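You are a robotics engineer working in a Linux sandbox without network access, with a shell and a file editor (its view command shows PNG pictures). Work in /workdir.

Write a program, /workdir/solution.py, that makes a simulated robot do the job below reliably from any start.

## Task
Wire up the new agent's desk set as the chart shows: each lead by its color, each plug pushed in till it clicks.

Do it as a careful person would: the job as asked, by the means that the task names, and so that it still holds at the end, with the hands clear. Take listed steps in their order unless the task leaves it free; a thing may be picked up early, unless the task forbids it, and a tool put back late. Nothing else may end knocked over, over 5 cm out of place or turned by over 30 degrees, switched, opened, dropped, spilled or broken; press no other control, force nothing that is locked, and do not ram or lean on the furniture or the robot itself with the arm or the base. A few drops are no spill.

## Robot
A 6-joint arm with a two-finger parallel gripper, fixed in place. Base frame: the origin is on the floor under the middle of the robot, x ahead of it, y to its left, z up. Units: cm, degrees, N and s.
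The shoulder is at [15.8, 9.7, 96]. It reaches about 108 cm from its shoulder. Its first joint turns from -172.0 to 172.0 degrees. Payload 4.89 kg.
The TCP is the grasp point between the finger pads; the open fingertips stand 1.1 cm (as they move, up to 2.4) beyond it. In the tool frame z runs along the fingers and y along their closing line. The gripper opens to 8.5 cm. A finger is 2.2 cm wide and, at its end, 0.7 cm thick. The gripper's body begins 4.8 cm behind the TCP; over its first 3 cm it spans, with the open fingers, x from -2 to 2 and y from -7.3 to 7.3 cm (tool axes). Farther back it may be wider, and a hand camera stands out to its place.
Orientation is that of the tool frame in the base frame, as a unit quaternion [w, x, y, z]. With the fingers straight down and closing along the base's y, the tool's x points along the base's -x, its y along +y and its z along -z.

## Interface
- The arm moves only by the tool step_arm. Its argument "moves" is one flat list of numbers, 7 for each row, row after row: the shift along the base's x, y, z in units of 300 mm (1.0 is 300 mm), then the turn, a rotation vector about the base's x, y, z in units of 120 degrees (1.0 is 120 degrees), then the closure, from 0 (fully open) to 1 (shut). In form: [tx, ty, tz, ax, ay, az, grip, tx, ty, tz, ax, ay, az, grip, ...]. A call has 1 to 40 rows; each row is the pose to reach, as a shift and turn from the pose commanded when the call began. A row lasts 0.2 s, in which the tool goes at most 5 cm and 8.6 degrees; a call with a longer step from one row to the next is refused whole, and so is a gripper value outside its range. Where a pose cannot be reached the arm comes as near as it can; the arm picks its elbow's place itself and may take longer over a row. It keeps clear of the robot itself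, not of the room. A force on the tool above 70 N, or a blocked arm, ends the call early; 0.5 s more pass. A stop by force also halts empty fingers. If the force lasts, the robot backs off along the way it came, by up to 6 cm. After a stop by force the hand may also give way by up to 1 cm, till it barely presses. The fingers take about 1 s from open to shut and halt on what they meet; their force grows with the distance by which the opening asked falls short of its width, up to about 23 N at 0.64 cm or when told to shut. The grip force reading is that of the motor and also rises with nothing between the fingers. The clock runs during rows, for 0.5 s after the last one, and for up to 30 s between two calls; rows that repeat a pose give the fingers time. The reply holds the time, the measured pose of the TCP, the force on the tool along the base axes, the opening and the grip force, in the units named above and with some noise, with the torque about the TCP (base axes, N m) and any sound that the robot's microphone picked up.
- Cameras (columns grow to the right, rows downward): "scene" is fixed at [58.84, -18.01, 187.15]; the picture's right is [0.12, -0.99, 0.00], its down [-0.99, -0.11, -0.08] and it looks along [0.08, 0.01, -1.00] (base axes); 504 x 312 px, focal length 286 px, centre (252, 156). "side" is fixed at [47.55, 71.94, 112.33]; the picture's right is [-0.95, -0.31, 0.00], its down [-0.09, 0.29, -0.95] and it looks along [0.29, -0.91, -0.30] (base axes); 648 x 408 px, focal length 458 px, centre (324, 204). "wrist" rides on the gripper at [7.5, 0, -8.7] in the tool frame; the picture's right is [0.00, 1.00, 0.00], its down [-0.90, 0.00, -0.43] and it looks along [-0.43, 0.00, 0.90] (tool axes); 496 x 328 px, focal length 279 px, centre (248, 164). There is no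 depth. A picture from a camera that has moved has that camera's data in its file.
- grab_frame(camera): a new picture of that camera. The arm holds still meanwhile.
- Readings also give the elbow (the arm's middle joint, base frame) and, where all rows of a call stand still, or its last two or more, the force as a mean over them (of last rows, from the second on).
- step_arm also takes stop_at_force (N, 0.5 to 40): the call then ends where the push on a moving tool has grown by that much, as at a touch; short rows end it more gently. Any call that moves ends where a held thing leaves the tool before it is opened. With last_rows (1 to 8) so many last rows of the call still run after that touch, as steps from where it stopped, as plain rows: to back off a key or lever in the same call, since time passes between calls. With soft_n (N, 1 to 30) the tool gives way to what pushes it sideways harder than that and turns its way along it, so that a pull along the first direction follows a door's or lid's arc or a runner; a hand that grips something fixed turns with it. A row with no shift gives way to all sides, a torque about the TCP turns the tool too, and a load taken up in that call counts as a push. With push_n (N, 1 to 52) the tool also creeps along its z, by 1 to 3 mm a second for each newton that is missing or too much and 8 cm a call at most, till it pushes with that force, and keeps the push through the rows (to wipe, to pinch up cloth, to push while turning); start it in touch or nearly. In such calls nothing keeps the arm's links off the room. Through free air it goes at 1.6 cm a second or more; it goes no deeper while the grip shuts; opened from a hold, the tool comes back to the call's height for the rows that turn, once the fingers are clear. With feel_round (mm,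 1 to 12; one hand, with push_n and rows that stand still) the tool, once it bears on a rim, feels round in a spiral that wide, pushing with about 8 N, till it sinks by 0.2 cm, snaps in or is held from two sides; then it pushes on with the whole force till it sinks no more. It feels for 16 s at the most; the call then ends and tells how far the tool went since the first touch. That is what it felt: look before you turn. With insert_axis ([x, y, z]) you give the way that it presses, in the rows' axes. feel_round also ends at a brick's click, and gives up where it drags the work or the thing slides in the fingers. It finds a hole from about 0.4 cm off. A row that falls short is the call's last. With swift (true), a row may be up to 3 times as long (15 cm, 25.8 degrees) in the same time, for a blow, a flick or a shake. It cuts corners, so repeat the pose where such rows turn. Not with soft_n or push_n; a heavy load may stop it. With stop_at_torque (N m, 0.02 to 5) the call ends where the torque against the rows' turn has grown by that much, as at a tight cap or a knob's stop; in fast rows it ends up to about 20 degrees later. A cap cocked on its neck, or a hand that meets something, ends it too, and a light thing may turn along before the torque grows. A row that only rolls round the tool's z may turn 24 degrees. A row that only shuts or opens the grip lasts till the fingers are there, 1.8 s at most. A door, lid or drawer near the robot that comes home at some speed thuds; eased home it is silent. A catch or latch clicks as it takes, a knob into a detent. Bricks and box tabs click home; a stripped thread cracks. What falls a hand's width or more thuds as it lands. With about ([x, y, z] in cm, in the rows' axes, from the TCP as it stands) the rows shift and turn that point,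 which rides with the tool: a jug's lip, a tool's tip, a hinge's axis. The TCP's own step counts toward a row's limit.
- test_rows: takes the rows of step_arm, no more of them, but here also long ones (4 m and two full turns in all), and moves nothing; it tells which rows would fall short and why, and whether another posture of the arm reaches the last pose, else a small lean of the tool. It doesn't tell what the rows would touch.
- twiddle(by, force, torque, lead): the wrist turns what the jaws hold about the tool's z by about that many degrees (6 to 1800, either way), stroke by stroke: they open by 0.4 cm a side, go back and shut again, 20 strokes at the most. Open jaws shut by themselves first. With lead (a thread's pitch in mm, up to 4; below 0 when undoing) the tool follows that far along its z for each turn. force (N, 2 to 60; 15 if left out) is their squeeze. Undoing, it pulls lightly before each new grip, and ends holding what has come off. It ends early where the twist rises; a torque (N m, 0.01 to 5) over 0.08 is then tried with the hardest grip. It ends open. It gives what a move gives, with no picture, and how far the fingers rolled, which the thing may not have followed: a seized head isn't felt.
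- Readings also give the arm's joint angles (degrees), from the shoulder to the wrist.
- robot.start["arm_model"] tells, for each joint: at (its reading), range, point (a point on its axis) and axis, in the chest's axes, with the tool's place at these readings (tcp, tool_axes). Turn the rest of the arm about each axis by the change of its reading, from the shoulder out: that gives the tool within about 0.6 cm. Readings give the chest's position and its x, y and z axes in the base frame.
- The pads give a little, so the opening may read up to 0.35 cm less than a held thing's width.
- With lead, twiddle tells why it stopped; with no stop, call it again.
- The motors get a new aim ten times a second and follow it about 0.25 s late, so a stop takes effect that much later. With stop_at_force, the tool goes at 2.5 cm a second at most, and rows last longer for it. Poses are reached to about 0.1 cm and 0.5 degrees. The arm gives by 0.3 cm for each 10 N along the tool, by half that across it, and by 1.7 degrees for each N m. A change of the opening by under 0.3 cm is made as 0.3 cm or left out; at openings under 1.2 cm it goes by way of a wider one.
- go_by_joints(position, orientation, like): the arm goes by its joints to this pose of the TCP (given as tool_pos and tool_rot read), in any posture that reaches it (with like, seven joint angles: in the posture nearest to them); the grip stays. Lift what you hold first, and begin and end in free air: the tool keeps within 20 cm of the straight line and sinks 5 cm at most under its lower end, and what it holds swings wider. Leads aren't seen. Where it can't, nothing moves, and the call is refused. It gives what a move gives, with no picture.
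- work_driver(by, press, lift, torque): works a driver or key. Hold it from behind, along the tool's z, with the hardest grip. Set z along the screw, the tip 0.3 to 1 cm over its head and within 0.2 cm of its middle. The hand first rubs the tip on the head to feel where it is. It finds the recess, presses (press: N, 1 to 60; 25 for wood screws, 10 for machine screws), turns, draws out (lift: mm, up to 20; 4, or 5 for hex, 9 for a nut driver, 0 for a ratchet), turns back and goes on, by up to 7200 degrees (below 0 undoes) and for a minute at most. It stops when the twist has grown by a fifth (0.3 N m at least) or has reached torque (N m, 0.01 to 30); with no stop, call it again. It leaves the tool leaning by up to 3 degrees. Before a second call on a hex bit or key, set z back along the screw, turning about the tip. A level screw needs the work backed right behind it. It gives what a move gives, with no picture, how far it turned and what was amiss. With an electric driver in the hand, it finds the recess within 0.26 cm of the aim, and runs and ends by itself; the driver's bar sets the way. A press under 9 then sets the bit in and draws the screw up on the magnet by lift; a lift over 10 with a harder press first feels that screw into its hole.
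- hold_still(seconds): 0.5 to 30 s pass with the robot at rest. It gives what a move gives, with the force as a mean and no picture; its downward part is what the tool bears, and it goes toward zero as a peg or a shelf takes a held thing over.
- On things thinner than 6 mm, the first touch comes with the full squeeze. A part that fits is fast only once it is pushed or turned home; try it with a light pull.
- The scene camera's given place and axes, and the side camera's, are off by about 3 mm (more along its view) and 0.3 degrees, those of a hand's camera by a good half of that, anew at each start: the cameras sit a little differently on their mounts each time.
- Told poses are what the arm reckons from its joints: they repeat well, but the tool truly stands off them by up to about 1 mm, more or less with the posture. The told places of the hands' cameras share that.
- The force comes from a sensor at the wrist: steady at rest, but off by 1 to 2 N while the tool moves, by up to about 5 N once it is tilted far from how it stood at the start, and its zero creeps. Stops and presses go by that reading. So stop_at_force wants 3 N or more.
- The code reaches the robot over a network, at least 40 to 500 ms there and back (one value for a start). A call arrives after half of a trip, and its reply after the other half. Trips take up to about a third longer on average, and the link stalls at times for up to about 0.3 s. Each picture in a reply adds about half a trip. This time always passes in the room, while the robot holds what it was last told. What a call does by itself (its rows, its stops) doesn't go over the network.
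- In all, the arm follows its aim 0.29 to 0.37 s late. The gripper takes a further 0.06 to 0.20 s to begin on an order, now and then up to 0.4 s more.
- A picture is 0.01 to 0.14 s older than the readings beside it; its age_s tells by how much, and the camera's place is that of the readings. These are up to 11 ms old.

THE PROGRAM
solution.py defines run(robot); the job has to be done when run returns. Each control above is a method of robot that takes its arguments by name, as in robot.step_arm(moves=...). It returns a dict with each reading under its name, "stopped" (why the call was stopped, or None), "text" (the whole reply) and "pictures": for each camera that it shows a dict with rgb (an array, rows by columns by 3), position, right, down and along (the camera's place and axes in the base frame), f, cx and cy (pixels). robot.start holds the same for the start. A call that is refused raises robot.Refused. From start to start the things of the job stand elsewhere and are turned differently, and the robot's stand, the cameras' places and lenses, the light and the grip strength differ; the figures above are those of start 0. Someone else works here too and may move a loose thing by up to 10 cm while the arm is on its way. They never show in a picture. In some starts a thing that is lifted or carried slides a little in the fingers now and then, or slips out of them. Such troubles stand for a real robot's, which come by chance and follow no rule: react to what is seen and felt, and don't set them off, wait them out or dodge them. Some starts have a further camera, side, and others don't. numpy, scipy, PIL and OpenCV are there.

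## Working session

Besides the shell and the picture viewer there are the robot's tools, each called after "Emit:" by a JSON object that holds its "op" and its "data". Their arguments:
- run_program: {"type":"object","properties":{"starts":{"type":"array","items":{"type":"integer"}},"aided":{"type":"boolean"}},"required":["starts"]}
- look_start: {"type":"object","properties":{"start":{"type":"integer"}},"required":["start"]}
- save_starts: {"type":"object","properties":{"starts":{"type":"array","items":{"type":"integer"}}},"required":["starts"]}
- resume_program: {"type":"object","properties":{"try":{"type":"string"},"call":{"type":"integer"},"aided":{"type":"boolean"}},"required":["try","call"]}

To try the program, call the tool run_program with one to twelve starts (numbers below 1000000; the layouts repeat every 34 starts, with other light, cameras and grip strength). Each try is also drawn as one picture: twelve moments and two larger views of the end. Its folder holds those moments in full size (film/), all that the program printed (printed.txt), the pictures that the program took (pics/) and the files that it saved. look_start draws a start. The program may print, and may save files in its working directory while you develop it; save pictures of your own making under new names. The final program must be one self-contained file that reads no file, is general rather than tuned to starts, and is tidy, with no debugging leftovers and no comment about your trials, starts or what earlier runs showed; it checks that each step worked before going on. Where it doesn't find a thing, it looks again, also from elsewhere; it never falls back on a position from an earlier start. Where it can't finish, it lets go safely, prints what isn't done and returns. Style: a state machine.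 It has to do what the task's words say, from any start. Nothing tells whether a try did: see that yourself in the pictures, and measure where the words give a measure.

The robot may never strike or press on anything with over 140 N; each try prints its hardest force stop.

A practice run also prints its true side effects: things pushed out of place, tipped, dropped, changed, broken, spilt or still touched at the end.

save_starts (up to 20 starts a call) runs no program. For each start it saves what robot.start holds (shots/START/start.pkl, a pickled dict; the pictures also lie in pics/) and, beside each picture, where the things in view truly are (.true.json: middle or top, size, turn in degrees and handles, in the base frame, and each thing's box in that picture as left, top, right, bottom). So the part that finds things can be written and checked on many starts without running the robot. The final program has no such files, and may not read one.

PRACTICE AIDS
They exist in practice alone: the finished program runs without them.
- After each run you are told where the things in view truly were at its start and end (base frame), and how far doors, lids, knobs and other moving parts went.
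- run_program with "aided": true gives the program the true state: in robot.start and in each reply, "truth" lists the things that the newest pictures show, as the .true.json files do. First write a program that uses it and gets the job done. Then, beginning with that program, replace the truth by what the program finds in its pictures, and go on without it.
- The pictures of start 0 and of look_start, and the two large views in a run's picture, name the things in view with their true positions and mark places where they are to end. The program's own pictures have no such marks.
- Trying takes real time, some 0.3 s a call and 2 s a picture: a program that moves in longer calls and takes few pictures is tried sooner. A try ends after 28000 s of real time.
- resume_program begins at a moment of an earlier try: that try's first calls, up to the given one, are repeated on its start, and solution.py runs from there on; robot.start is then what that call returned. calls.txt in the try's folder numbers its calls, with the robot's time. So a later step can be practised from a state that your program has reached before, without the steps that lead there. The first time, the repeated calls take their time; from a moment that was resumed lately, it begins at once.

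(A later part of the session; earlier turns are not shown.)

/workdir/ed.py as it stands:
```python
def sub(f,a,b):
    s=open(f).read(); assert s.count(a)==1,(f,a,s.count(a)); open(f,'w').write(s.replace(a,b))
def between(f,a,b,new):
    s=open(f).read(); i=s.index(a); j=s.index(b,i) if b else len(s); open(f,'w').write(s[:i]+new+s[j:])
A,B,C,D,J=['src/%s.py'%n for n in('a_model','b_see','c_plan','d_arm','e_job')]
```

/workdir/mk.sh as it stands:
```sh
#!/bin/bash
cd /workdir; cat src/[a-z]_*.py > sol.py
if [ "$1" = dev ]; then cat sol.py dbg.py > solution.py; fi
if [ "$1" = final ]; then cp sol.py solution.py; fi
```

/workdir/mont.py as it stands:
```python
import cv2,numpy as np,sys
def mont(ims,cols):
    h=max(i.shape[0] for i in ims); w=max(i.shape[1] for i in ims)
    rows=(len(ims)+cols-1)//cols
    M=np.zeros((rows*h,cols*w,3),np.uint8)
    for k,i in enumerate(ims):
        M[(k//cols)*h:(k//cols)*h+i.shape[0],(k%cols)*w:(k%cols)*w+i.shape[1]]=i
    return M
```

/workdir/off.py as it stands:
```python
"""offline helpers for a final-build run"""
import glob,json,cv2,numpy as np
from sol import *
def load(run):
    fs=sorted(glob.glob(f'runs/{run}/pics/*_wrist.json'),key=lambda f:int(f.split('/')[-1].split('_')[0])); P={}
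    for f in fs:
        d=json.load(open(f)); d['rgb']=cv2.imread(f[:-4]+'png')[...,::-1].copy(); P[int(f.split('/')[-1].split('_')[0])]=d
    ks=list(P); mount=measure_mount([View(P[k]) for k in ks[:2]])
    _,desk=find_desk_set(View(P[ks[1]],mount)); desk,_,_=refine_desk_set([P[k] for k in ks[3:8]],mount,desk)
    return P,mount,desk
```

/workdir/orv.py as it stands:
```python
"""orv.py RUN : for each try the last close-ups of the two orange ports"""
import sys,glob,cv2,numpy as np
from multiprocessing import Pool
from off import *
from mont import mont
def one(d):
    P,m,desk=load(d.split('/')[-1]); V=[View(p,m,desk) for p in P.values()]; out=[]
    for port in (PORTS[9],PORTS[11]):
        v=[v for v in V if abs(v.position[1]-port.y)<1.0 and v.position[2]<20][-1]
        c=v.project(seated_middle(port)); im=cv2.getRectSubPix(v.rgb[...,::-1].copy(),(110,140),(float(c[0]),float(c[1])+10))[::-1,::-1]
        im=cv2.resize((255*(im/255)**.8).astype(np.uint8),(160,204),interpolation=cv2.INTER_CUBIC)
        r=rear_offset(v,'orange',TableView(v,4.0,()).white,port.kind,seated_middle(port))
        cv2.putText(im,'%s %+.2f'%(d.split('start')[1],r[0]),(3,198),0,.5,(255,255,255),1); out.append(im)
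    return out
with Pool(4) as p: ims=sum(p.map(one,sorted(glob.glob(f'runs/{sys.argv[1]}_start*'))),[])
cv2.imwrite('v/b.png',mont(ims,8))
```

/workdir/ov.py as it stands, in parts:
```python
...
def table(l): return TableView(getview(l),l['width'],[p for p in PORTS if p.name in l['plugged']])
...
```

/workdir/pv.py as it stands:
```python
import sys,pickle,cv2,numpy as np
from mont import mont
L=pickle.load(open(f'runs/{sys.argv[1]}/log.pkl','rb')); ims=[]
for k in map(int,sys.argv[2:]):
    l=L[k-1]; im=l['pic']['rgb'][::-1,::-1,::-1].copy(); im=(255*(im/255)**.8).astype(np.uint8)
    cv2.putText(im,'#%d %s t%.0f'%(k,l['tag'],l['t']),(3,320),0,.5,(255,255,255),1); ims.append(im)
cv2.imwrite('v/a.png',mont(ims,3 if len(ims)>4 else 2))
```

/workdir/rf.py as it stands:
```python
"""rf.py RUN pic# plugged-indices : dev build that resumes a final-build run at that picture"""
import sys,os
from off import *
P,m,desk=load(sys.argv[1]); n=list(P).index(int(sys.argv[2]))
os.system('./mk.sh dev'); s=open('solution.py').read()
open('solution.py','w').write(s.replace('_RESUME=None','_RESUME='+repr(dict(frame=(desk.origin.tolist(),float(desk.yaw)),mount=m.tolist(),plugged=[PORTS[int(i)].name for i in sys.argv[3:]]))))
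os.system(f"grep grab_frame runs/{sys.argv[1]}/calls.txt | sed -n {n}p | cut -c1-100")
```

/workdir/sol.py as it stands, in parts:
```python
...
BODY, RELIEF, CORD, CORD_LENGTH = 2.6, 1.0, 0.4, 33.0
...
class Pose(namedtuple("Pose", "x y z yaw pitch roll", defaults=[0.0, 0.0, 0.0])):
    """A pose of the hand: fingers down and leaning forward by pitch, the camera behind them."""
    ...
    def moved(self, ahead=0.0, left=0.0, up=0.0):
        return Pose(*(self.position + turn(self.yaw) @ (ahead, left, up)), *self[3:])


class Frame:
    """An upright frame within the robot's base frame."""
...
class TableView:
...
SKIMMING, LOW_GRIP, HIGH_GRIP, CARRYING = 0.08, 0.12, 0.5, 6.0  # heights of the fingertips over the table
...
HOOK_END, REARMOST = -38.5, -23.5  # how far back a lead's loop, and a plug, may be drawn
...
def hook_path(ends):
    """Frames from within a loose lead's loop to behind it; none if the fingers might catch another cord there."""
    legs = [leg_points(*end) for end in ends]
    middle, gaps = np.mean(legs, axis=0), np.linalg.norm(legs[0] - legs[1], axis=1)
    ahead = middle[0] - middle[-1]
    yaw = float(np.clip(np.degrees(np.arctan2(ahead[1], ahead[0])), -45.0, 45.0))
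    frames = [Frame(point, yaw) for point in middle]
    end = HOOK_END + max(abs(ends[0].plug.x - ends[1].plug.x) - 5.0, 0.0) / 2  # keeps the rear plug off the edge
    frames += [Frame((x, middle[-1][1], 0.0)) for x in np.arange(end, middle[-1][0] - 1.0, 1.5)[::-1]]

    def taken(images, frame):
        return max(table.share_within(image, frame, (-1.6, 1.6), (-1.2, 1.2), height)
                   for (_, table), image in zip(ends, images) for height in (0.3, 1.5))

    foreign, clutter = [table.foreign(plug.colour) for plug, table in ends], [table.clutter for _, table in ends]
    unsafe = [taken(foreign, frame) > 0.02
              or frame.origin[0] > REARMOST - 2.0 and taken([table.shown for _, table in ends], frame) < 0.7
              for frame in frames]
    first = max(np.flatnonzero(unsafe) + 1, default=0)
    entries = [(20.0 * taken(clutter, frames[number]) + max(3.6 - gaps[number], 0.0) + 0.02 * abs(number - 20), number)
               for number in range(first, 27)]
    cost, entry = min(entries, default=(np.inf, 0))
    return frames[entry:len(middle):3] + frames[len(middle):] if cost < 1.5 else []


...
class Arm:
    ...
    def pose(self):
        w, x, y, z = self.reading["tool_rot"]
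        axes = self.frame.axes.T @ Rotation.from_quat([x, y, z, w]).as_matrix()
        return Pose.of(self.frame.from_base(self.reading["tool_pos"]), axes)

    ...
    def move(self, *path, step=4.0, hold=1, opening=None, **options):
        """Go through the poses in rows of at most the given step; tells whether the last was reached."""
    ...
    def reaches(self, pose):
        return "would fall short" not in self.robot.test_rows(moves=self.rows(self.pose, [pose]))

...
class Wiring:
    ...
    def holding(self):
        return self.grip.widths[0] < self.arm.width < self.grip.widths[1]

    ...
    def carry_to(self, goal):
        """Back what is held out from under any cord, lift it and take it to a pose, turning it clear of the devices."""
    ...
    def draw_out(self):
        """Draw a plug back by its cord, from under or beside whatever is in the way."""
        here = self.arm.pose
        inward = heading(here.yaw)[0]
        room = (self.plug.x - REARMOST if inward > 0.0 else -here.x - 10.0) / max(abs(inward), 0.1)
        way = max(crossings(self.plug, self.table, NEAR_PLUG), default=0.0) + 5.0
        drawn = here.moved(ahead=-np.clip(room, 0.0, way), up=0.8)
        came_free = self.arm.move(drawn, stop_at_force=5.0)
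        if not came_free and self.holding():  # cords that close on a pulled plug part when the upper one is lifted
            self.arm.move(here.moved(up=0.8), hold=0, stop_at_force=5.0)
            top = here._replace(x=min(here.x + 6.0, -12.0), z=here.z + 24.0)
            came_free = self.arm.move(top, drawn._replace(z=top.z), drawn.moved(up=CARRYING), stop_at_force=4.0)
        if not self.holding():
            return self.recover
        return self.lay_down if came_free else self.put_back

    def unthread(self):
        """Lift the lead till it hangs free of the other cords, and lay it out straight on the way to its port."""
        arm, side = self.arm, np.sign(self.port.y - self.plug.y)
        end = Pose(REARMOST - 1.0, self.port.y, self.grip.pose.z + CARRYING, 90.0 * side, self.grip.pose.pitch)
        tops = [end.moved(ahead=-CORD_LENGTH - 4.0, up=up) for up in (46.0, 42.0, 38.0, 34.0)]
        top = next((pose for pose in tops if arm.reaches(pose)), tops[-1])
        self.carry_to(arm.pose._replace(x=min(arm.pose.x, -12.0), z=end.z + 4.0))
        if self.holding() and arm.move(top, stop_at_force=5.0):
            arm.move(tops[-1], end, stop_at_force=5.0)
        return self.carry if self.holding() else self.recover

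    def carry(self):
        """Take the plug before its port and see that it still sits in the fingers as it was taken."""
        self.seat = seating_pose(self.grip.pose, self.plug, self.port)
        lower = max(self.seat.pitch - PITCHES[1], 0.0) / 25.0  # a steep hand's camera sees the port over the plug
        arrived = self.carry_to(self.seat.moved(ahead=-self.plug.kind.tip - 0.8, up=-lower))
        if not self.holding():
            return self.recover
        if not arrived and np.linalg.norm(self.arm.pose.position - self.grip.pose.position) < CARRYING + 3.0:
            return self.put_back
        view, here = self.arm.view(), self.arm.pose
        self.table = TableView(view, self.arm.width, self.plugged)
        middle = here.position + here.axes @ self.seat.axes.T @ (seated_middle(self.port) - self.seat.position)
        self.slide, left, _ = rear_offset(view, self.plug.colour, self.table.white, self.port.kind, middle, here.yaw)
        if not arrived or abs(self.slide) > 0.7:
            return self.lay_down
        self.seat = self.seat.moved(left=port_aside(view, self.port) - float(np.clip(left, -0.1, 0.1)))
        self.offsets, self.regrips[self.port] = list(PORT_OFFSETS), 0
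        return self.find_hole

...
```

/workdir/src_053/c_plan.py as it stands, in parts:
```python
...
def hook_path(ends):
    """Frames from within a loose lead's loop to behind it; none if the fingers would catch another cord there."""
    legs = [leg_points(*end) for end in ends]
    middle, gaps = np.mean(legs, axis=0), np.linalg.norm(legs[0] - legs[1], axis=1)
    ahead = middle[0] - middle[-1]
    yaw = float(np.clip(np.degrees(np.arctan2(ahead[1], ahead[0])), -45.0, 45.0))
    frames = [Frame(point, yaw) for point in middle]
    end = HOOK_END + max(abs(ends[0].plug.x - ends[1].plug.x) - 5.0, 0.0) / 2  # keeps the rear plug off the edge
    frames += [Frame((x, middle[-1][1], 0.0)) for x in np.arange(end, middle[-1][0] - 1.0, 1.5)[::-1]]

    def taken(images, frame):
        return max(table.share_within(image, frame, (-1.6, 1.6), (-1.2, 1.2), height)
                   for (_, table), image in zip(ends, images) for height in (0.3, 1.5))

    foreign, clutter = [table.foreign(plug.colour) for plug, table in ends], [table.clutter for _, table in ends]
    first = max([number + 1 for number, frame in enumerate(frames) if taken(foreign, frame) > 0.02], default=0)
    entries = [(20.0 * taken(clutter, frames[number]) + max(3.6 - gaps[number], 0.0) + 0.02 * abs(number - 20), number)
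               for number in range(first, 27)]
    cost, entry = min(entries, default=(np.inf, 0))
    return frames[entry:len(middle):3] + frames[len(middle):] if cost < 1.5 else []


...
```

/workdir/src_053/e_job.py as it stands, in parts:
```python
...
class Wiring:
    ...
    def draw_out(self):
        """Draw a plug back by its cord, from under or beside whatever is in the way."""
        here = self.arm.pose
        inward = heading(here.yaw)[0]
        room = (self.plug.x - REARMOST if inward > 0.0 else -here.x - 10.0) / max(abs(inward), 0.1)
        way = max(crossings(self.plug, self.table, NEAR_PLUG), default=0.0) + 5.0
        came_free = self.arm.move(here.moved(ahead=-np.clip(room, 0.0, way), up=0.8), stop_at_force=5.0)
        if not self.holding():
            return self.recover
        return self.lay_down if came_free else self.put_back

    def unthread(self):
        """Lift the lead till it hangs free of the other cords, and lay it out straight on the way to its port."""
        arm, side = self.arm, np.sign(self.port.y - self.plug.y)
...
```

```bash
cd /workdir && cat > /tmp/e.py <<'EOF'
from ed import *
sub(C,'''    unsafe = [taken(foreign, frame) > 0.02
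              or frame.origin[0] > REARMOST - 2.0 and taken([table.shown for _, table in ends], frame) < 0.7
              for frame in frames]
    first = max(np.flatnonzero(unsafe) + 1, default=0)
''','''    first = max([number + 1 for number, frame in enumerate(frames) if taken(foreign, frame) > 0.02], default=0)
''')
sub(C,'''none if the fingers might catch another cord there."""''','''none if the fingers would catch another cord there."""''')
sub(C,'''    yaw = float(np.clip(np.degrees(np.arctan2(ahead[1], ahead[0])), -45.0, 45.0))
    frames = [Frame(point, yaw) for point in middle]
''','''    yaw = np.degrees(np.arctan2(ahead[1], ahead[0]))
    if abs(yaw) > 55.0:  # of a lead that lies crosswise, the fingers would draw one end off the table
        return []
    frames = [Frame(point, float(np.clip(yaw, -45.0, 45.0))) for point in middle]
''')
sub(J,'''        drawn = here.moved(ahead=-np.clip(room, 0.0, way), up=0.8)
        came_free = self.arm.move(drawn, stop_at_force=5.0)
        if not came_free and self.holding():  # cords that close on a pulled plug part when the upper one is lifted
            self.arm.move(here.moved(up=0.8), hold=0, stop_at_force=5.0)
            top = here._replace(x=min(here.x + 6.0, -12.0), z=here.z + 24.0)
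            came_free = self.arm.move(top, drawn._replace(z=top.z), drawn.moved(up=CARRYING), stop_at_force=4.0)
        if not self.holding():
            return self.recover
        return self.lay_down if came_free else self.put_back
''','''        came_free = self.arm.move(here.moved(ahead=-np.clip(room, 0.0, way), up=0.8), stop_at_force=5.0)
        if not self.holding():
            return self.recover
        if self.caught:
            return self.unthread
        return self.lay_down if came_free else self.put_back
''')
between(J,'''    def unthread(self):''','''    def carry(self):''','''    def unthread(self):
        """Lift the lead till it hangs free of the other cords, and lay it out straight on the way to its port."""
        arm, side = self.arm, np.sign(self.port.y - self.plug.y)
        end = Pose(REARMOST - 1.0, self.port.y, self.grip.pose.z + CARRYING, 90.0 * side, self.grip.pose.pitch)
        tops = [end.moved(ahead=-CORD_LENGTH - 4.0, up=up) for up in (46.0, 42.0, 38.0, 34.0)]
        top = next((pose for pose in tops if arm.reaches(pose)), tops[-1])
        start = self.grip.pose._replace(x=min(self.grip.pose.x, -12.0), z=end.z + 4.0)
        self.carry_to(start)
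        came_free = self.holding() and arm.move(top, stop_at_force=5.0)
        if not came_free and self.holding():  # cords that have closed on a plug may part once they were slack
            slack = arm.pose._replace(x=max(arm.pose.x, -14.0), z=start.z)
            arm.move(slack, hold=0, stop_at_force=5.0)
            came_free = arm.move(slack._replace(z=slack.z + 20.0), top, stop_at_force=5.0)
        if came_free:
            self.snagged.discard(self.plug.colour)
            arm.move(tops[-1], end, stop_at_force=5.0)
        if not self.holding():
            return self.recover
        if self.grip.on_cord:
            return self.lay_down if came_free else self.put_back
        return self.carry

''')
EOF
python /tmp/e.py && python rf.py 053_start352899 469 0 1 2 3 5 7 8 9 10 11; awk 'length>120' sol.py; sed -n '/def unthread/,/def find_hole/p' sol.py | head -30
```

```text
420 767.2 s grab_frame
    def unthread(self):
        """Lift the lead till it hangs free of the other cords, and lay it out straight on the way to its port."""
        arm, side = self.arm, np.sign(self.port.y - self.plug.y)
        end = Pose(REARMOST - 1.0, self.port.y, self.grip.pose.z + CARRYING, 90.0 * side, self.grip.pose.pitch)
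        tops = [end.moved(ahead=-CORD_LENGTH - 4.0, up=up) for up in (46.0, 42.0, 38.0, 34.0)]
        top = next((pose for pose in tops if arm.reaches(pose)), tops[-1])
        start = self.grip.pose._replace(x=min(self.grip.pose.x, -12.0), z=end.z + 4.0)
        self.carry_to(start)
        came_free = self.holding() and arm.move(top, stop_at_force=5.0)
        if not came_free and self.holding():  # cords that have closed on a plug may part once they were slack
            slack = arm.pose._replace(x=max(arm.pose.x, -14.0), z=start.z)
            arm.move(slack, hold=0, stop_at_force=5.0)
            came_free = arm.move(slack._replace(z=slack.z + 20.0), top, stop_at_force=5.0)
        if came_free:
            self.snagged.discard(self.plug.colour)
            arm.move(tops[-1], end, stop_at_force=5.0)
        if not self.holding():
            return self.recover
        if self.grip.on_cord:
            return self.lay_down if came_free else self.put_back
        return self.carry

    def carry(self):
        """Take the plug before its port and see that it still sits in the fingers as it was taken."""
        self.seat = seating_pose(self.grip.pose, self.plug, self.port)
        lower = max(self.seat.pitch - PITCHES[1], 0.0) / 25.0  # a steep hand's camera sees the port over the plug
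        arrived = self.carry_to(self.seat.moved(ahead=-self.plug.kind.tip - 0.8, up=-lower))
        if not self.holding():
            return self.recover
        if not arrived and np.linalg.norm(self.arm.pose.position - self.grip.pose.position) < CARRYING + 3.0:
```

Emit:
{"op": "resume_program", "data": {"try": "053_start352899", "call": 419}}

```text
start 352899: the program ran to its end; ended at 962 s after 103 calls; force stops 0; side effects: none; picture: runs/055_start352899/film.png
truly, at the start (base frame, cm): red lead middle [61.4, -1.7, 74.3]; red plug middle [70.8, 4.6, 74.5], turned -70.0 degrees; red plug middle [73.2, -0.9, 74.5], turned -75.0 degrees; green lead middle [66.6, 17.1, 74.3]; green plug middle [75.1, 24.9, 74.5], turned -63.0 degrees; green plug middle [77.9, 19.6, 74.5], turned -62.0 degrees; blue lead middle [64.4, -25.7, 74.5]; blue plug middle [75.6, -22.5, 74.6], turned -90.0 degrees; blue plug middle [75.5, -28.5, 74.6], turned -89.0 degrees; yellow lead middle [67.7, -13.3, 74.3]; yellow plug middle [79.6, -11.6, 74.6], turned -92.0 degrees; yellow plug middle [77.9, -16.5, 74.6], turned -91.0 degrees; purple lead middle [57.1, -45.3, 74.3]; purple plug middle [68.5, -45.5, 74.5], turned -107.0 degrees; purple plug middle [66.7, -51.3, 74.5], turned -107.0 degrees; orange lead middle [61.5, -33.2, 74.4]
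truly, at the end (base frame, cm): red lead middle [74.3, 17.7, 75.8]; red plug middle [85.3, 21.5, 77.3], turned -90.0 degrees; red plug middle [85.3, 13.7, 77.3], turned -90.0 degrees; green lead middle [74.3, 4.3, 75.8]; green plug middle [85.4, 8.3, 77.3], turned -90.0 degrees; green plug middle [85.3, 0.5, 77.3], turned -90.0 degrees; blue lead middle [74.8, -13.0, 75.5]; blue plug middle [85.3, -5.5, 77.3], turned -90.0 degrees; blue plug middle [85.3, -20.5, 77.3], turned -90.0 degrees; yellow lead middle [75.0, -20.3, 75.7]; yellow plug middle [85.3, -11.5, 77.3], turned -90.0 degrees; yellow plug middle [85.3, -29.0, 77.3], turned -90.0 degrees; purple lead middle [74.6, -42.1, 75.6]; purple plug middle [85.1, -35.0, 77.3], turned -90.0 degrees; purple plug middle [85.1, -48.8, 77.3], turned -90.0 degrees; orange lead middle [74.8, -48.8, 75.9]

                                                                                                                                                                                                                                                                                                                                                                                                                                                                                                                                                                                                                                                                                                                                                                                                                                                                                                                                                                                                                                                                                                                                                                                                                                                                                                                                                                                                                                                                                                                                                                                            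                                                                                                                                                                                                                                                                                                                                                                                                                                                                                                                                                                                                                                                                                                                                                                                                                                                                                                    
SUMMARY t=962 plugged 12 {'inspect': 2, 'grasp': 2, 'unthread': 1, 'carry': 2, 'find_hole': 2} []
```

```bash
cd /workdir && awk '$2>=804 && $2<=811' runs/054_start352899/calls.txt | cut -c1-60
```

```text
446 804.9 s step_arm
447 806.5 s step_arm
448 806.8 s test_rows
449 810.2 s step_arm
450 810.6 s grab_frame
```

Emit:
{"op": "resume_program", "data": {"try": "054_start352899", "call": 447}}

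```text
start 352899: the program ran to its end; ended at 1236 s after 239 calls; force stops 0; side effects: none; picture: runs/056_start352899/film.png
truly, at the start (base frame, cm): red lead middle [61.4, -1.7, 74.3]; red plug middle [70.8, 4.6, 74.5], turned -70.0 degrees; red plug middle [73.2, -0.9, 74.5], turned -75.0 degrees; green lead middle [66.6, 17.1, 74.3]; green plug middle [75.1, 24.9, 74.5], turned -63.0 degrees; green plug middle [77.9, 19.6, 74.5], turned -62.0 degrees; blue lead middle [64.4, -25.7, 74.5]; blue plug middle [75.6, -22.5, 74.6], turned -90.0 degrees; blue plug middle [75.5, -28.5, 74.6], turned -89.0 degrees; yellow lead middle [67.7, -13.3, 74.3]; yellow plug middle [79.6, -11.6, 74.6], turned -92.0 degrees; yellow plug middle [77.9, -16.5, 74.6], turned -91.0 degrees; purple lead middle [57.1, -45.3, 74.3]; purple plug middle [68.5, -45.5, 74.5], turned -107.0 degrees; purple plug middle [66.7, -51.3, 74.5], turned -107.0 degrees; orange lead middle [61.5, -33.2, 74.4]
truly, at the end (base frame, cm): red lead middle [74.3, 17.7, 75.8]; red plug middle [85.3, 21.5, 77.3], turned -90.0 degrees; red plug middle [85.3, 13.7, 77.3], turned -90.0 degrees; green lead middle [74.3, 4.3, 75.8]; green plug middle [85.4, 8.3, 77.3], turned -90.0 degrees; green plug middle [85.3, 0.5, 77.3], turned -90.0 degrees; blue lead middle [74.8, -13.7, 76.0]; blue plug middle [85.3, -20.5, 77.3], turned 90.0 degrees; blue plug middle [85.3, -5.5, 77.3], turned 90.0 degrees; yellow lead middle [75.0, -20.3, 75.7]; yellow plug middle [85.3, -11.5, 77.3], turned -90.0 degrees; yellow plug middle [85.3, -29.0, 77.3], turned -90.0 degrees; purple lead middle [74.9, -43.7, 76.3]; purple plug middle [85.1, -35.0, 77.3], turned -90.0 degrees; purple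 plug middle [85.1, -48.8, 77.2], turned -90.0 degrees; orange lead middle [75.0, -47.6, 76.1]
                                                                                                                                                                                                                                                                                                                                                                                                                                                                                                                                                                                                                                                                                                                                                                                                                                                                                                                                                                                                                                                                                                                                                                                                                                                                                                                                                                                                                                                                                                                                                                                                                                                                                                                                                                                                                                                                                                                                                                                                                                                                                                                                                                                                                                                                                                                                                                                                 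                                     
SUMMARY t=1235 plugged 12 {'inspect': 4, 'grasp': 4, 'draw_out': 2, 'unthread': 2, 'carry': 2, 'find_hole': 2, 'regrip': 4, 'lay_down': 1, 'put_back': 1} []
```

```bash
cd /workdir && grep -v "^ *$" runs/056_start352899/printed.txt | grep -v "rear y\|TILT" | cut -c1-150 | head -60; python pv.py 056_start352899 $(grep -E " survey " runs/056_start352899/printed.txt | sed -n '3,4p' | grep -o "#[0-9]*" | tr -d '#' | awk '{print $1-1, $1}')
```

```text
846 #10 survey [2.4s] blu(-16.3 -25.9 -4 f0.78)
846 #10 choose [0.1s] blu(-16.3 -25.9 -4 f0.78) -> phone NET then inspect
858 #12 inspect [0.1s] blu(-16.2 -25.9 -5 f0.78) -> phone NET grip (-20.29 -25.59 2.60 -0.06 6.00) cord=True open 1.6 cost 4.4
      call (-20.25 -25.69 2.46) F (-0.20 -0.70 1.40) w 1.56 4.0 stopped in row 7: the force on the tool changed by as much as was aske 
      fingers 0.0 at z 0.01 -> z 0.01 w 0.27 F (0.06 -0.82 0.56)
868 #12 grasp [0.0s] tipz 0.01 w 0.27 
      call (-21.65 -25.52 2.83) F (3.10 -1.00 0.60) w 0.27 5.0 stopped in row 1: the force on the tool changed by as much as was aske 
870 #12 draw_out [0.0s] 
      call (-22.13 -25.54 3.16) F (4.40 -0.50 1.40) w 0.27 7.0 stopped in row 1: the force on the tool changed by as much as was aske 
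      call (-22.28 -25.20 7.60) F (6.30 -1.79 -0.20) w 0.27 5.0 stopped in row 2: the force on the tool changed by as much as was aske 
      call (-14.34 -25.24 12.62) F (-0.80 -0.70 0.00) w 0.27 5.0  
      call (-14.11 -25.21 18.99) F (1.20 -0.40 -2.20) w 0.27 5.0 stopped in row 2: the force on the tool changed by as much as was aske 
884 #12 unthread [0.0s] 
The blue lead is caught; putting it back.
900 #12 put_back [0.0s] 
935 #22 survey [2.5s] blu(-16.2 -25.6 -2 f0.87)
935 #22 choose [0.1s] blu(-16.2 -25.6 -2 f0.87) -> phone NET then inspect
946 #24 inspect [0.1s] blu(-16.0 -25.7 -3 f0.85) -> phone NET grip (-22.13 -25.62 2.60 1.85 6.00) cord=True open 1.6 cost 4.8
      call (-22.17 -25.57 2.43) F (-0.10 -0.90 1.30) w 1.63 4.0 stopped in row 7: the force on the tool changed by as much as was aske 
      fingers 0.0 at z 0.02 -> z 0.02 w 0.27 F (-0.11 -0.72 0.69)
956 #24 grasp [0.0s] tipz 0.02 w 0.27 
      call (-24.78 -25.71 3.02) F (-0.30 -0.80 0.70) w 0.27 5.0 stopped in row 2: the force on the tool changed by as much as was aske 
958 #24 draw_out [0.0s] 
      call (-22.17 -25.49 12.45) F (-0.30 -0.50 -0.10) w 0.27 7.0  
      call (-24.47 -22.08 50.56) F (-0.60 -1.10 -0.20) w 0.27 5.0  
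      call (-24.55 14.99 8.57) F (-0.10 -1.10 0.40) w 0.27 5.0  
1007 #24 unthread [0.0s] 
1021 #24 lay_down [0.5s] 
1029 #26 survey [0.5s] blu(-25.6 -11.7 -64 f0.86) blu(-21.2 14.5 -7 f0.83)
1029 #26 choose [0.1s] blu(-21.2 14.5 -7 f0.83) -> phone NET then inspect
1038 #28 inspect [0.1s] blu(-21.3 14.4 -9 f0.94) -> phone NET grip (-22.11 14.55 2.76 -8.93 18.00) cord=False open 2.7 cost 0.0
      fingers 1.3 at z 0.13 -> z 0.15 w 1.51 F (0.25 -0.84 0.96)
      fingers 0.0 at z 0.15 -> z 0.15 w 1.51 F (0.23 -0.80 0.94)
1048 #28 grasp [0.0s] tipz 0.15 w 1.51 
1061 #29 carry [0.2s] seat (-2.35 14.99 5.50 0.00 18.22) w 1.48
      call (-4.15 14.94 5.49) F (-0.40 -0.70 0.90) w 1.48 8.0  
      call (-2.95 15.00 5.46) F (-3.97 0.04 0.96) w 1.48 13.0  
1066 #29 find_hole [0.0s] 
      call (-2.28 15.02 5.49) F (-14.84 -0.07 2.28) w 1.48 15.429168987045003  snap
      call (-2.29 15.02 5.47) F (-4.80 -0.81 0.50) w 1.48 None  
1071 #29 press_home [0.0s] 
1075 #29 release [0.0s] 
1078 #30 survey [0.3s] blu(-25.2 -11.1 -107 f0.86)
1078 #30 choose [0.1s] blu(-25.2 -11.1 -107 f0.86) -> outlet DATA then inspect
1089 #32 inspect [0.1s] blu(-25.2 -11.3 -107 f0.88) -> outlet DATA grip (-24.99 -10.46 2.76 -107.36 18.00) cord=False open 2.7 cost 0.0
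      fingers 1.3 at z 0.16 -> z 0.18 w 1.48 F (1.32 -0.56 2.41)
      fingers 0.0 at z 0.18 -> z 0.18 w 1.48 F (0.87 -0.68 3.52)
1100 #32 grasp [0.0s] tipz 0.18 w 1.48 
1114 #33 carry [0.2s] seat (-2.39 -0.02 5.53 0.00 18.18) w 1.51
      call (-4.15 -0.01 5.49) F (-0.60 -1.30 1.00) w 1.51 8.0  
      call (-2.95 0.03 5.51) F (-3.05 -0.09 1.06) w 1.51 13.0  
1119 #33 find_hole [0.0s] 
      call (-2.22 -0.02 5.52) F (-10.64 0.58 2.40) w 1.51 16.548639033909538  snap
      call (-2.23 -0.01 5.51) F (-6.90 -0.81 1.80) w 1.48 None  
1123 #33 press_home [0.0s] 
1127 #33 release [0.0s] 
1127 #33 survey [0.0s] 
1133 #36 check_ports [0.5s] 
The plug in the computer USB 1 port is not surely home; pressing it again.
      call (-2.99 -14.44 9.13) F (0.28 -0.40 0.67) w 3.72 None  
```

View /workdir/v/a.png

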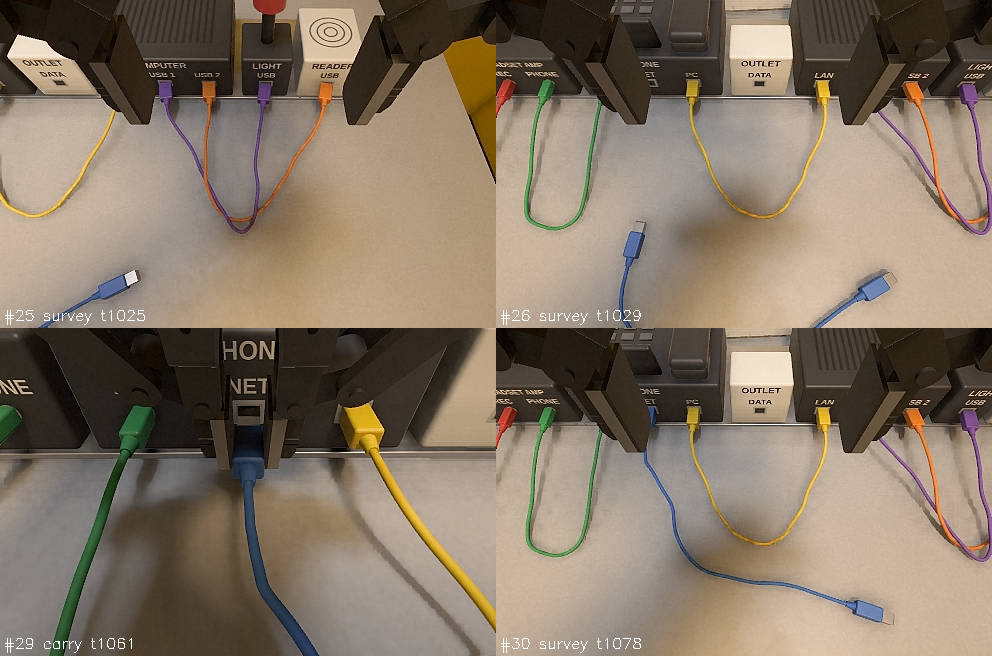

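```bash
cd /workdir && cat > /tmp/e.py <<'EOF'
from ed import *
sub(J,'''        if self.caught:
            return self.unthread
        return self.lay_down if came_free else self.put_back
''','''        if not came_free:
            self.arm.move(here.moved(up=2.5), hold=0, stop_at_force=5.0)
        if self.caught:
            return self.unthread
        return self.lay_down if came_free else self.put_back
''')
EOF
python /tmp/e.py && ./mk.sh final && awk 'length>120' solution.py | wc -l; grep -nE "_LOG|pickle|open\(|truth" solution.py; python -c "import solution"; rm -rf src_057; cp -r src src_057; cp solution.py final_057.py; python orv.py 053 2>&1 | tail -1; python - <<'EOF'
import random,glob
used={int(f.split('start')[1]) for f in glob.glob('runs/*_start*')}
random.seed(17)
def pick(l):
    while True:
        s=random.randrange(1000,999000); s+= (l-s)%34
        if s not in used: used.add(s); return s
ls=list(range(34)); random.shuffle(ls)
ls.remove(13); ls=[13]+ls+[13,14]
S=[pick(l) for l in ls]
for i in range(0,36,12): print(S[i:i+12],ls[i:i+12])
EOF
```

```text
0
[926343, 751380, 670804, 73562, 325248, 430605, 86864, 532951, 986439, 901478, 498140, 672292] [13, 14, 18, 20, 4, 29, 28, 1, 31, 2, 6, 10]
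[630115, 149487, 716769, 852668, 429554, 853888, 531665, 965668, 353739, 19728, 454805, 391289] [27, 23, 15, 16, 32, 12, 7, 0, 3, 8, 21, 17]
[600499, 55204, 941450, 789587, 775787, 372889, 53750, 501451, 394052, 609279, 813021, 6440] [25, 22, 24, 5, 9, 11, 30, 19, 26, 33, 13, 14]
```

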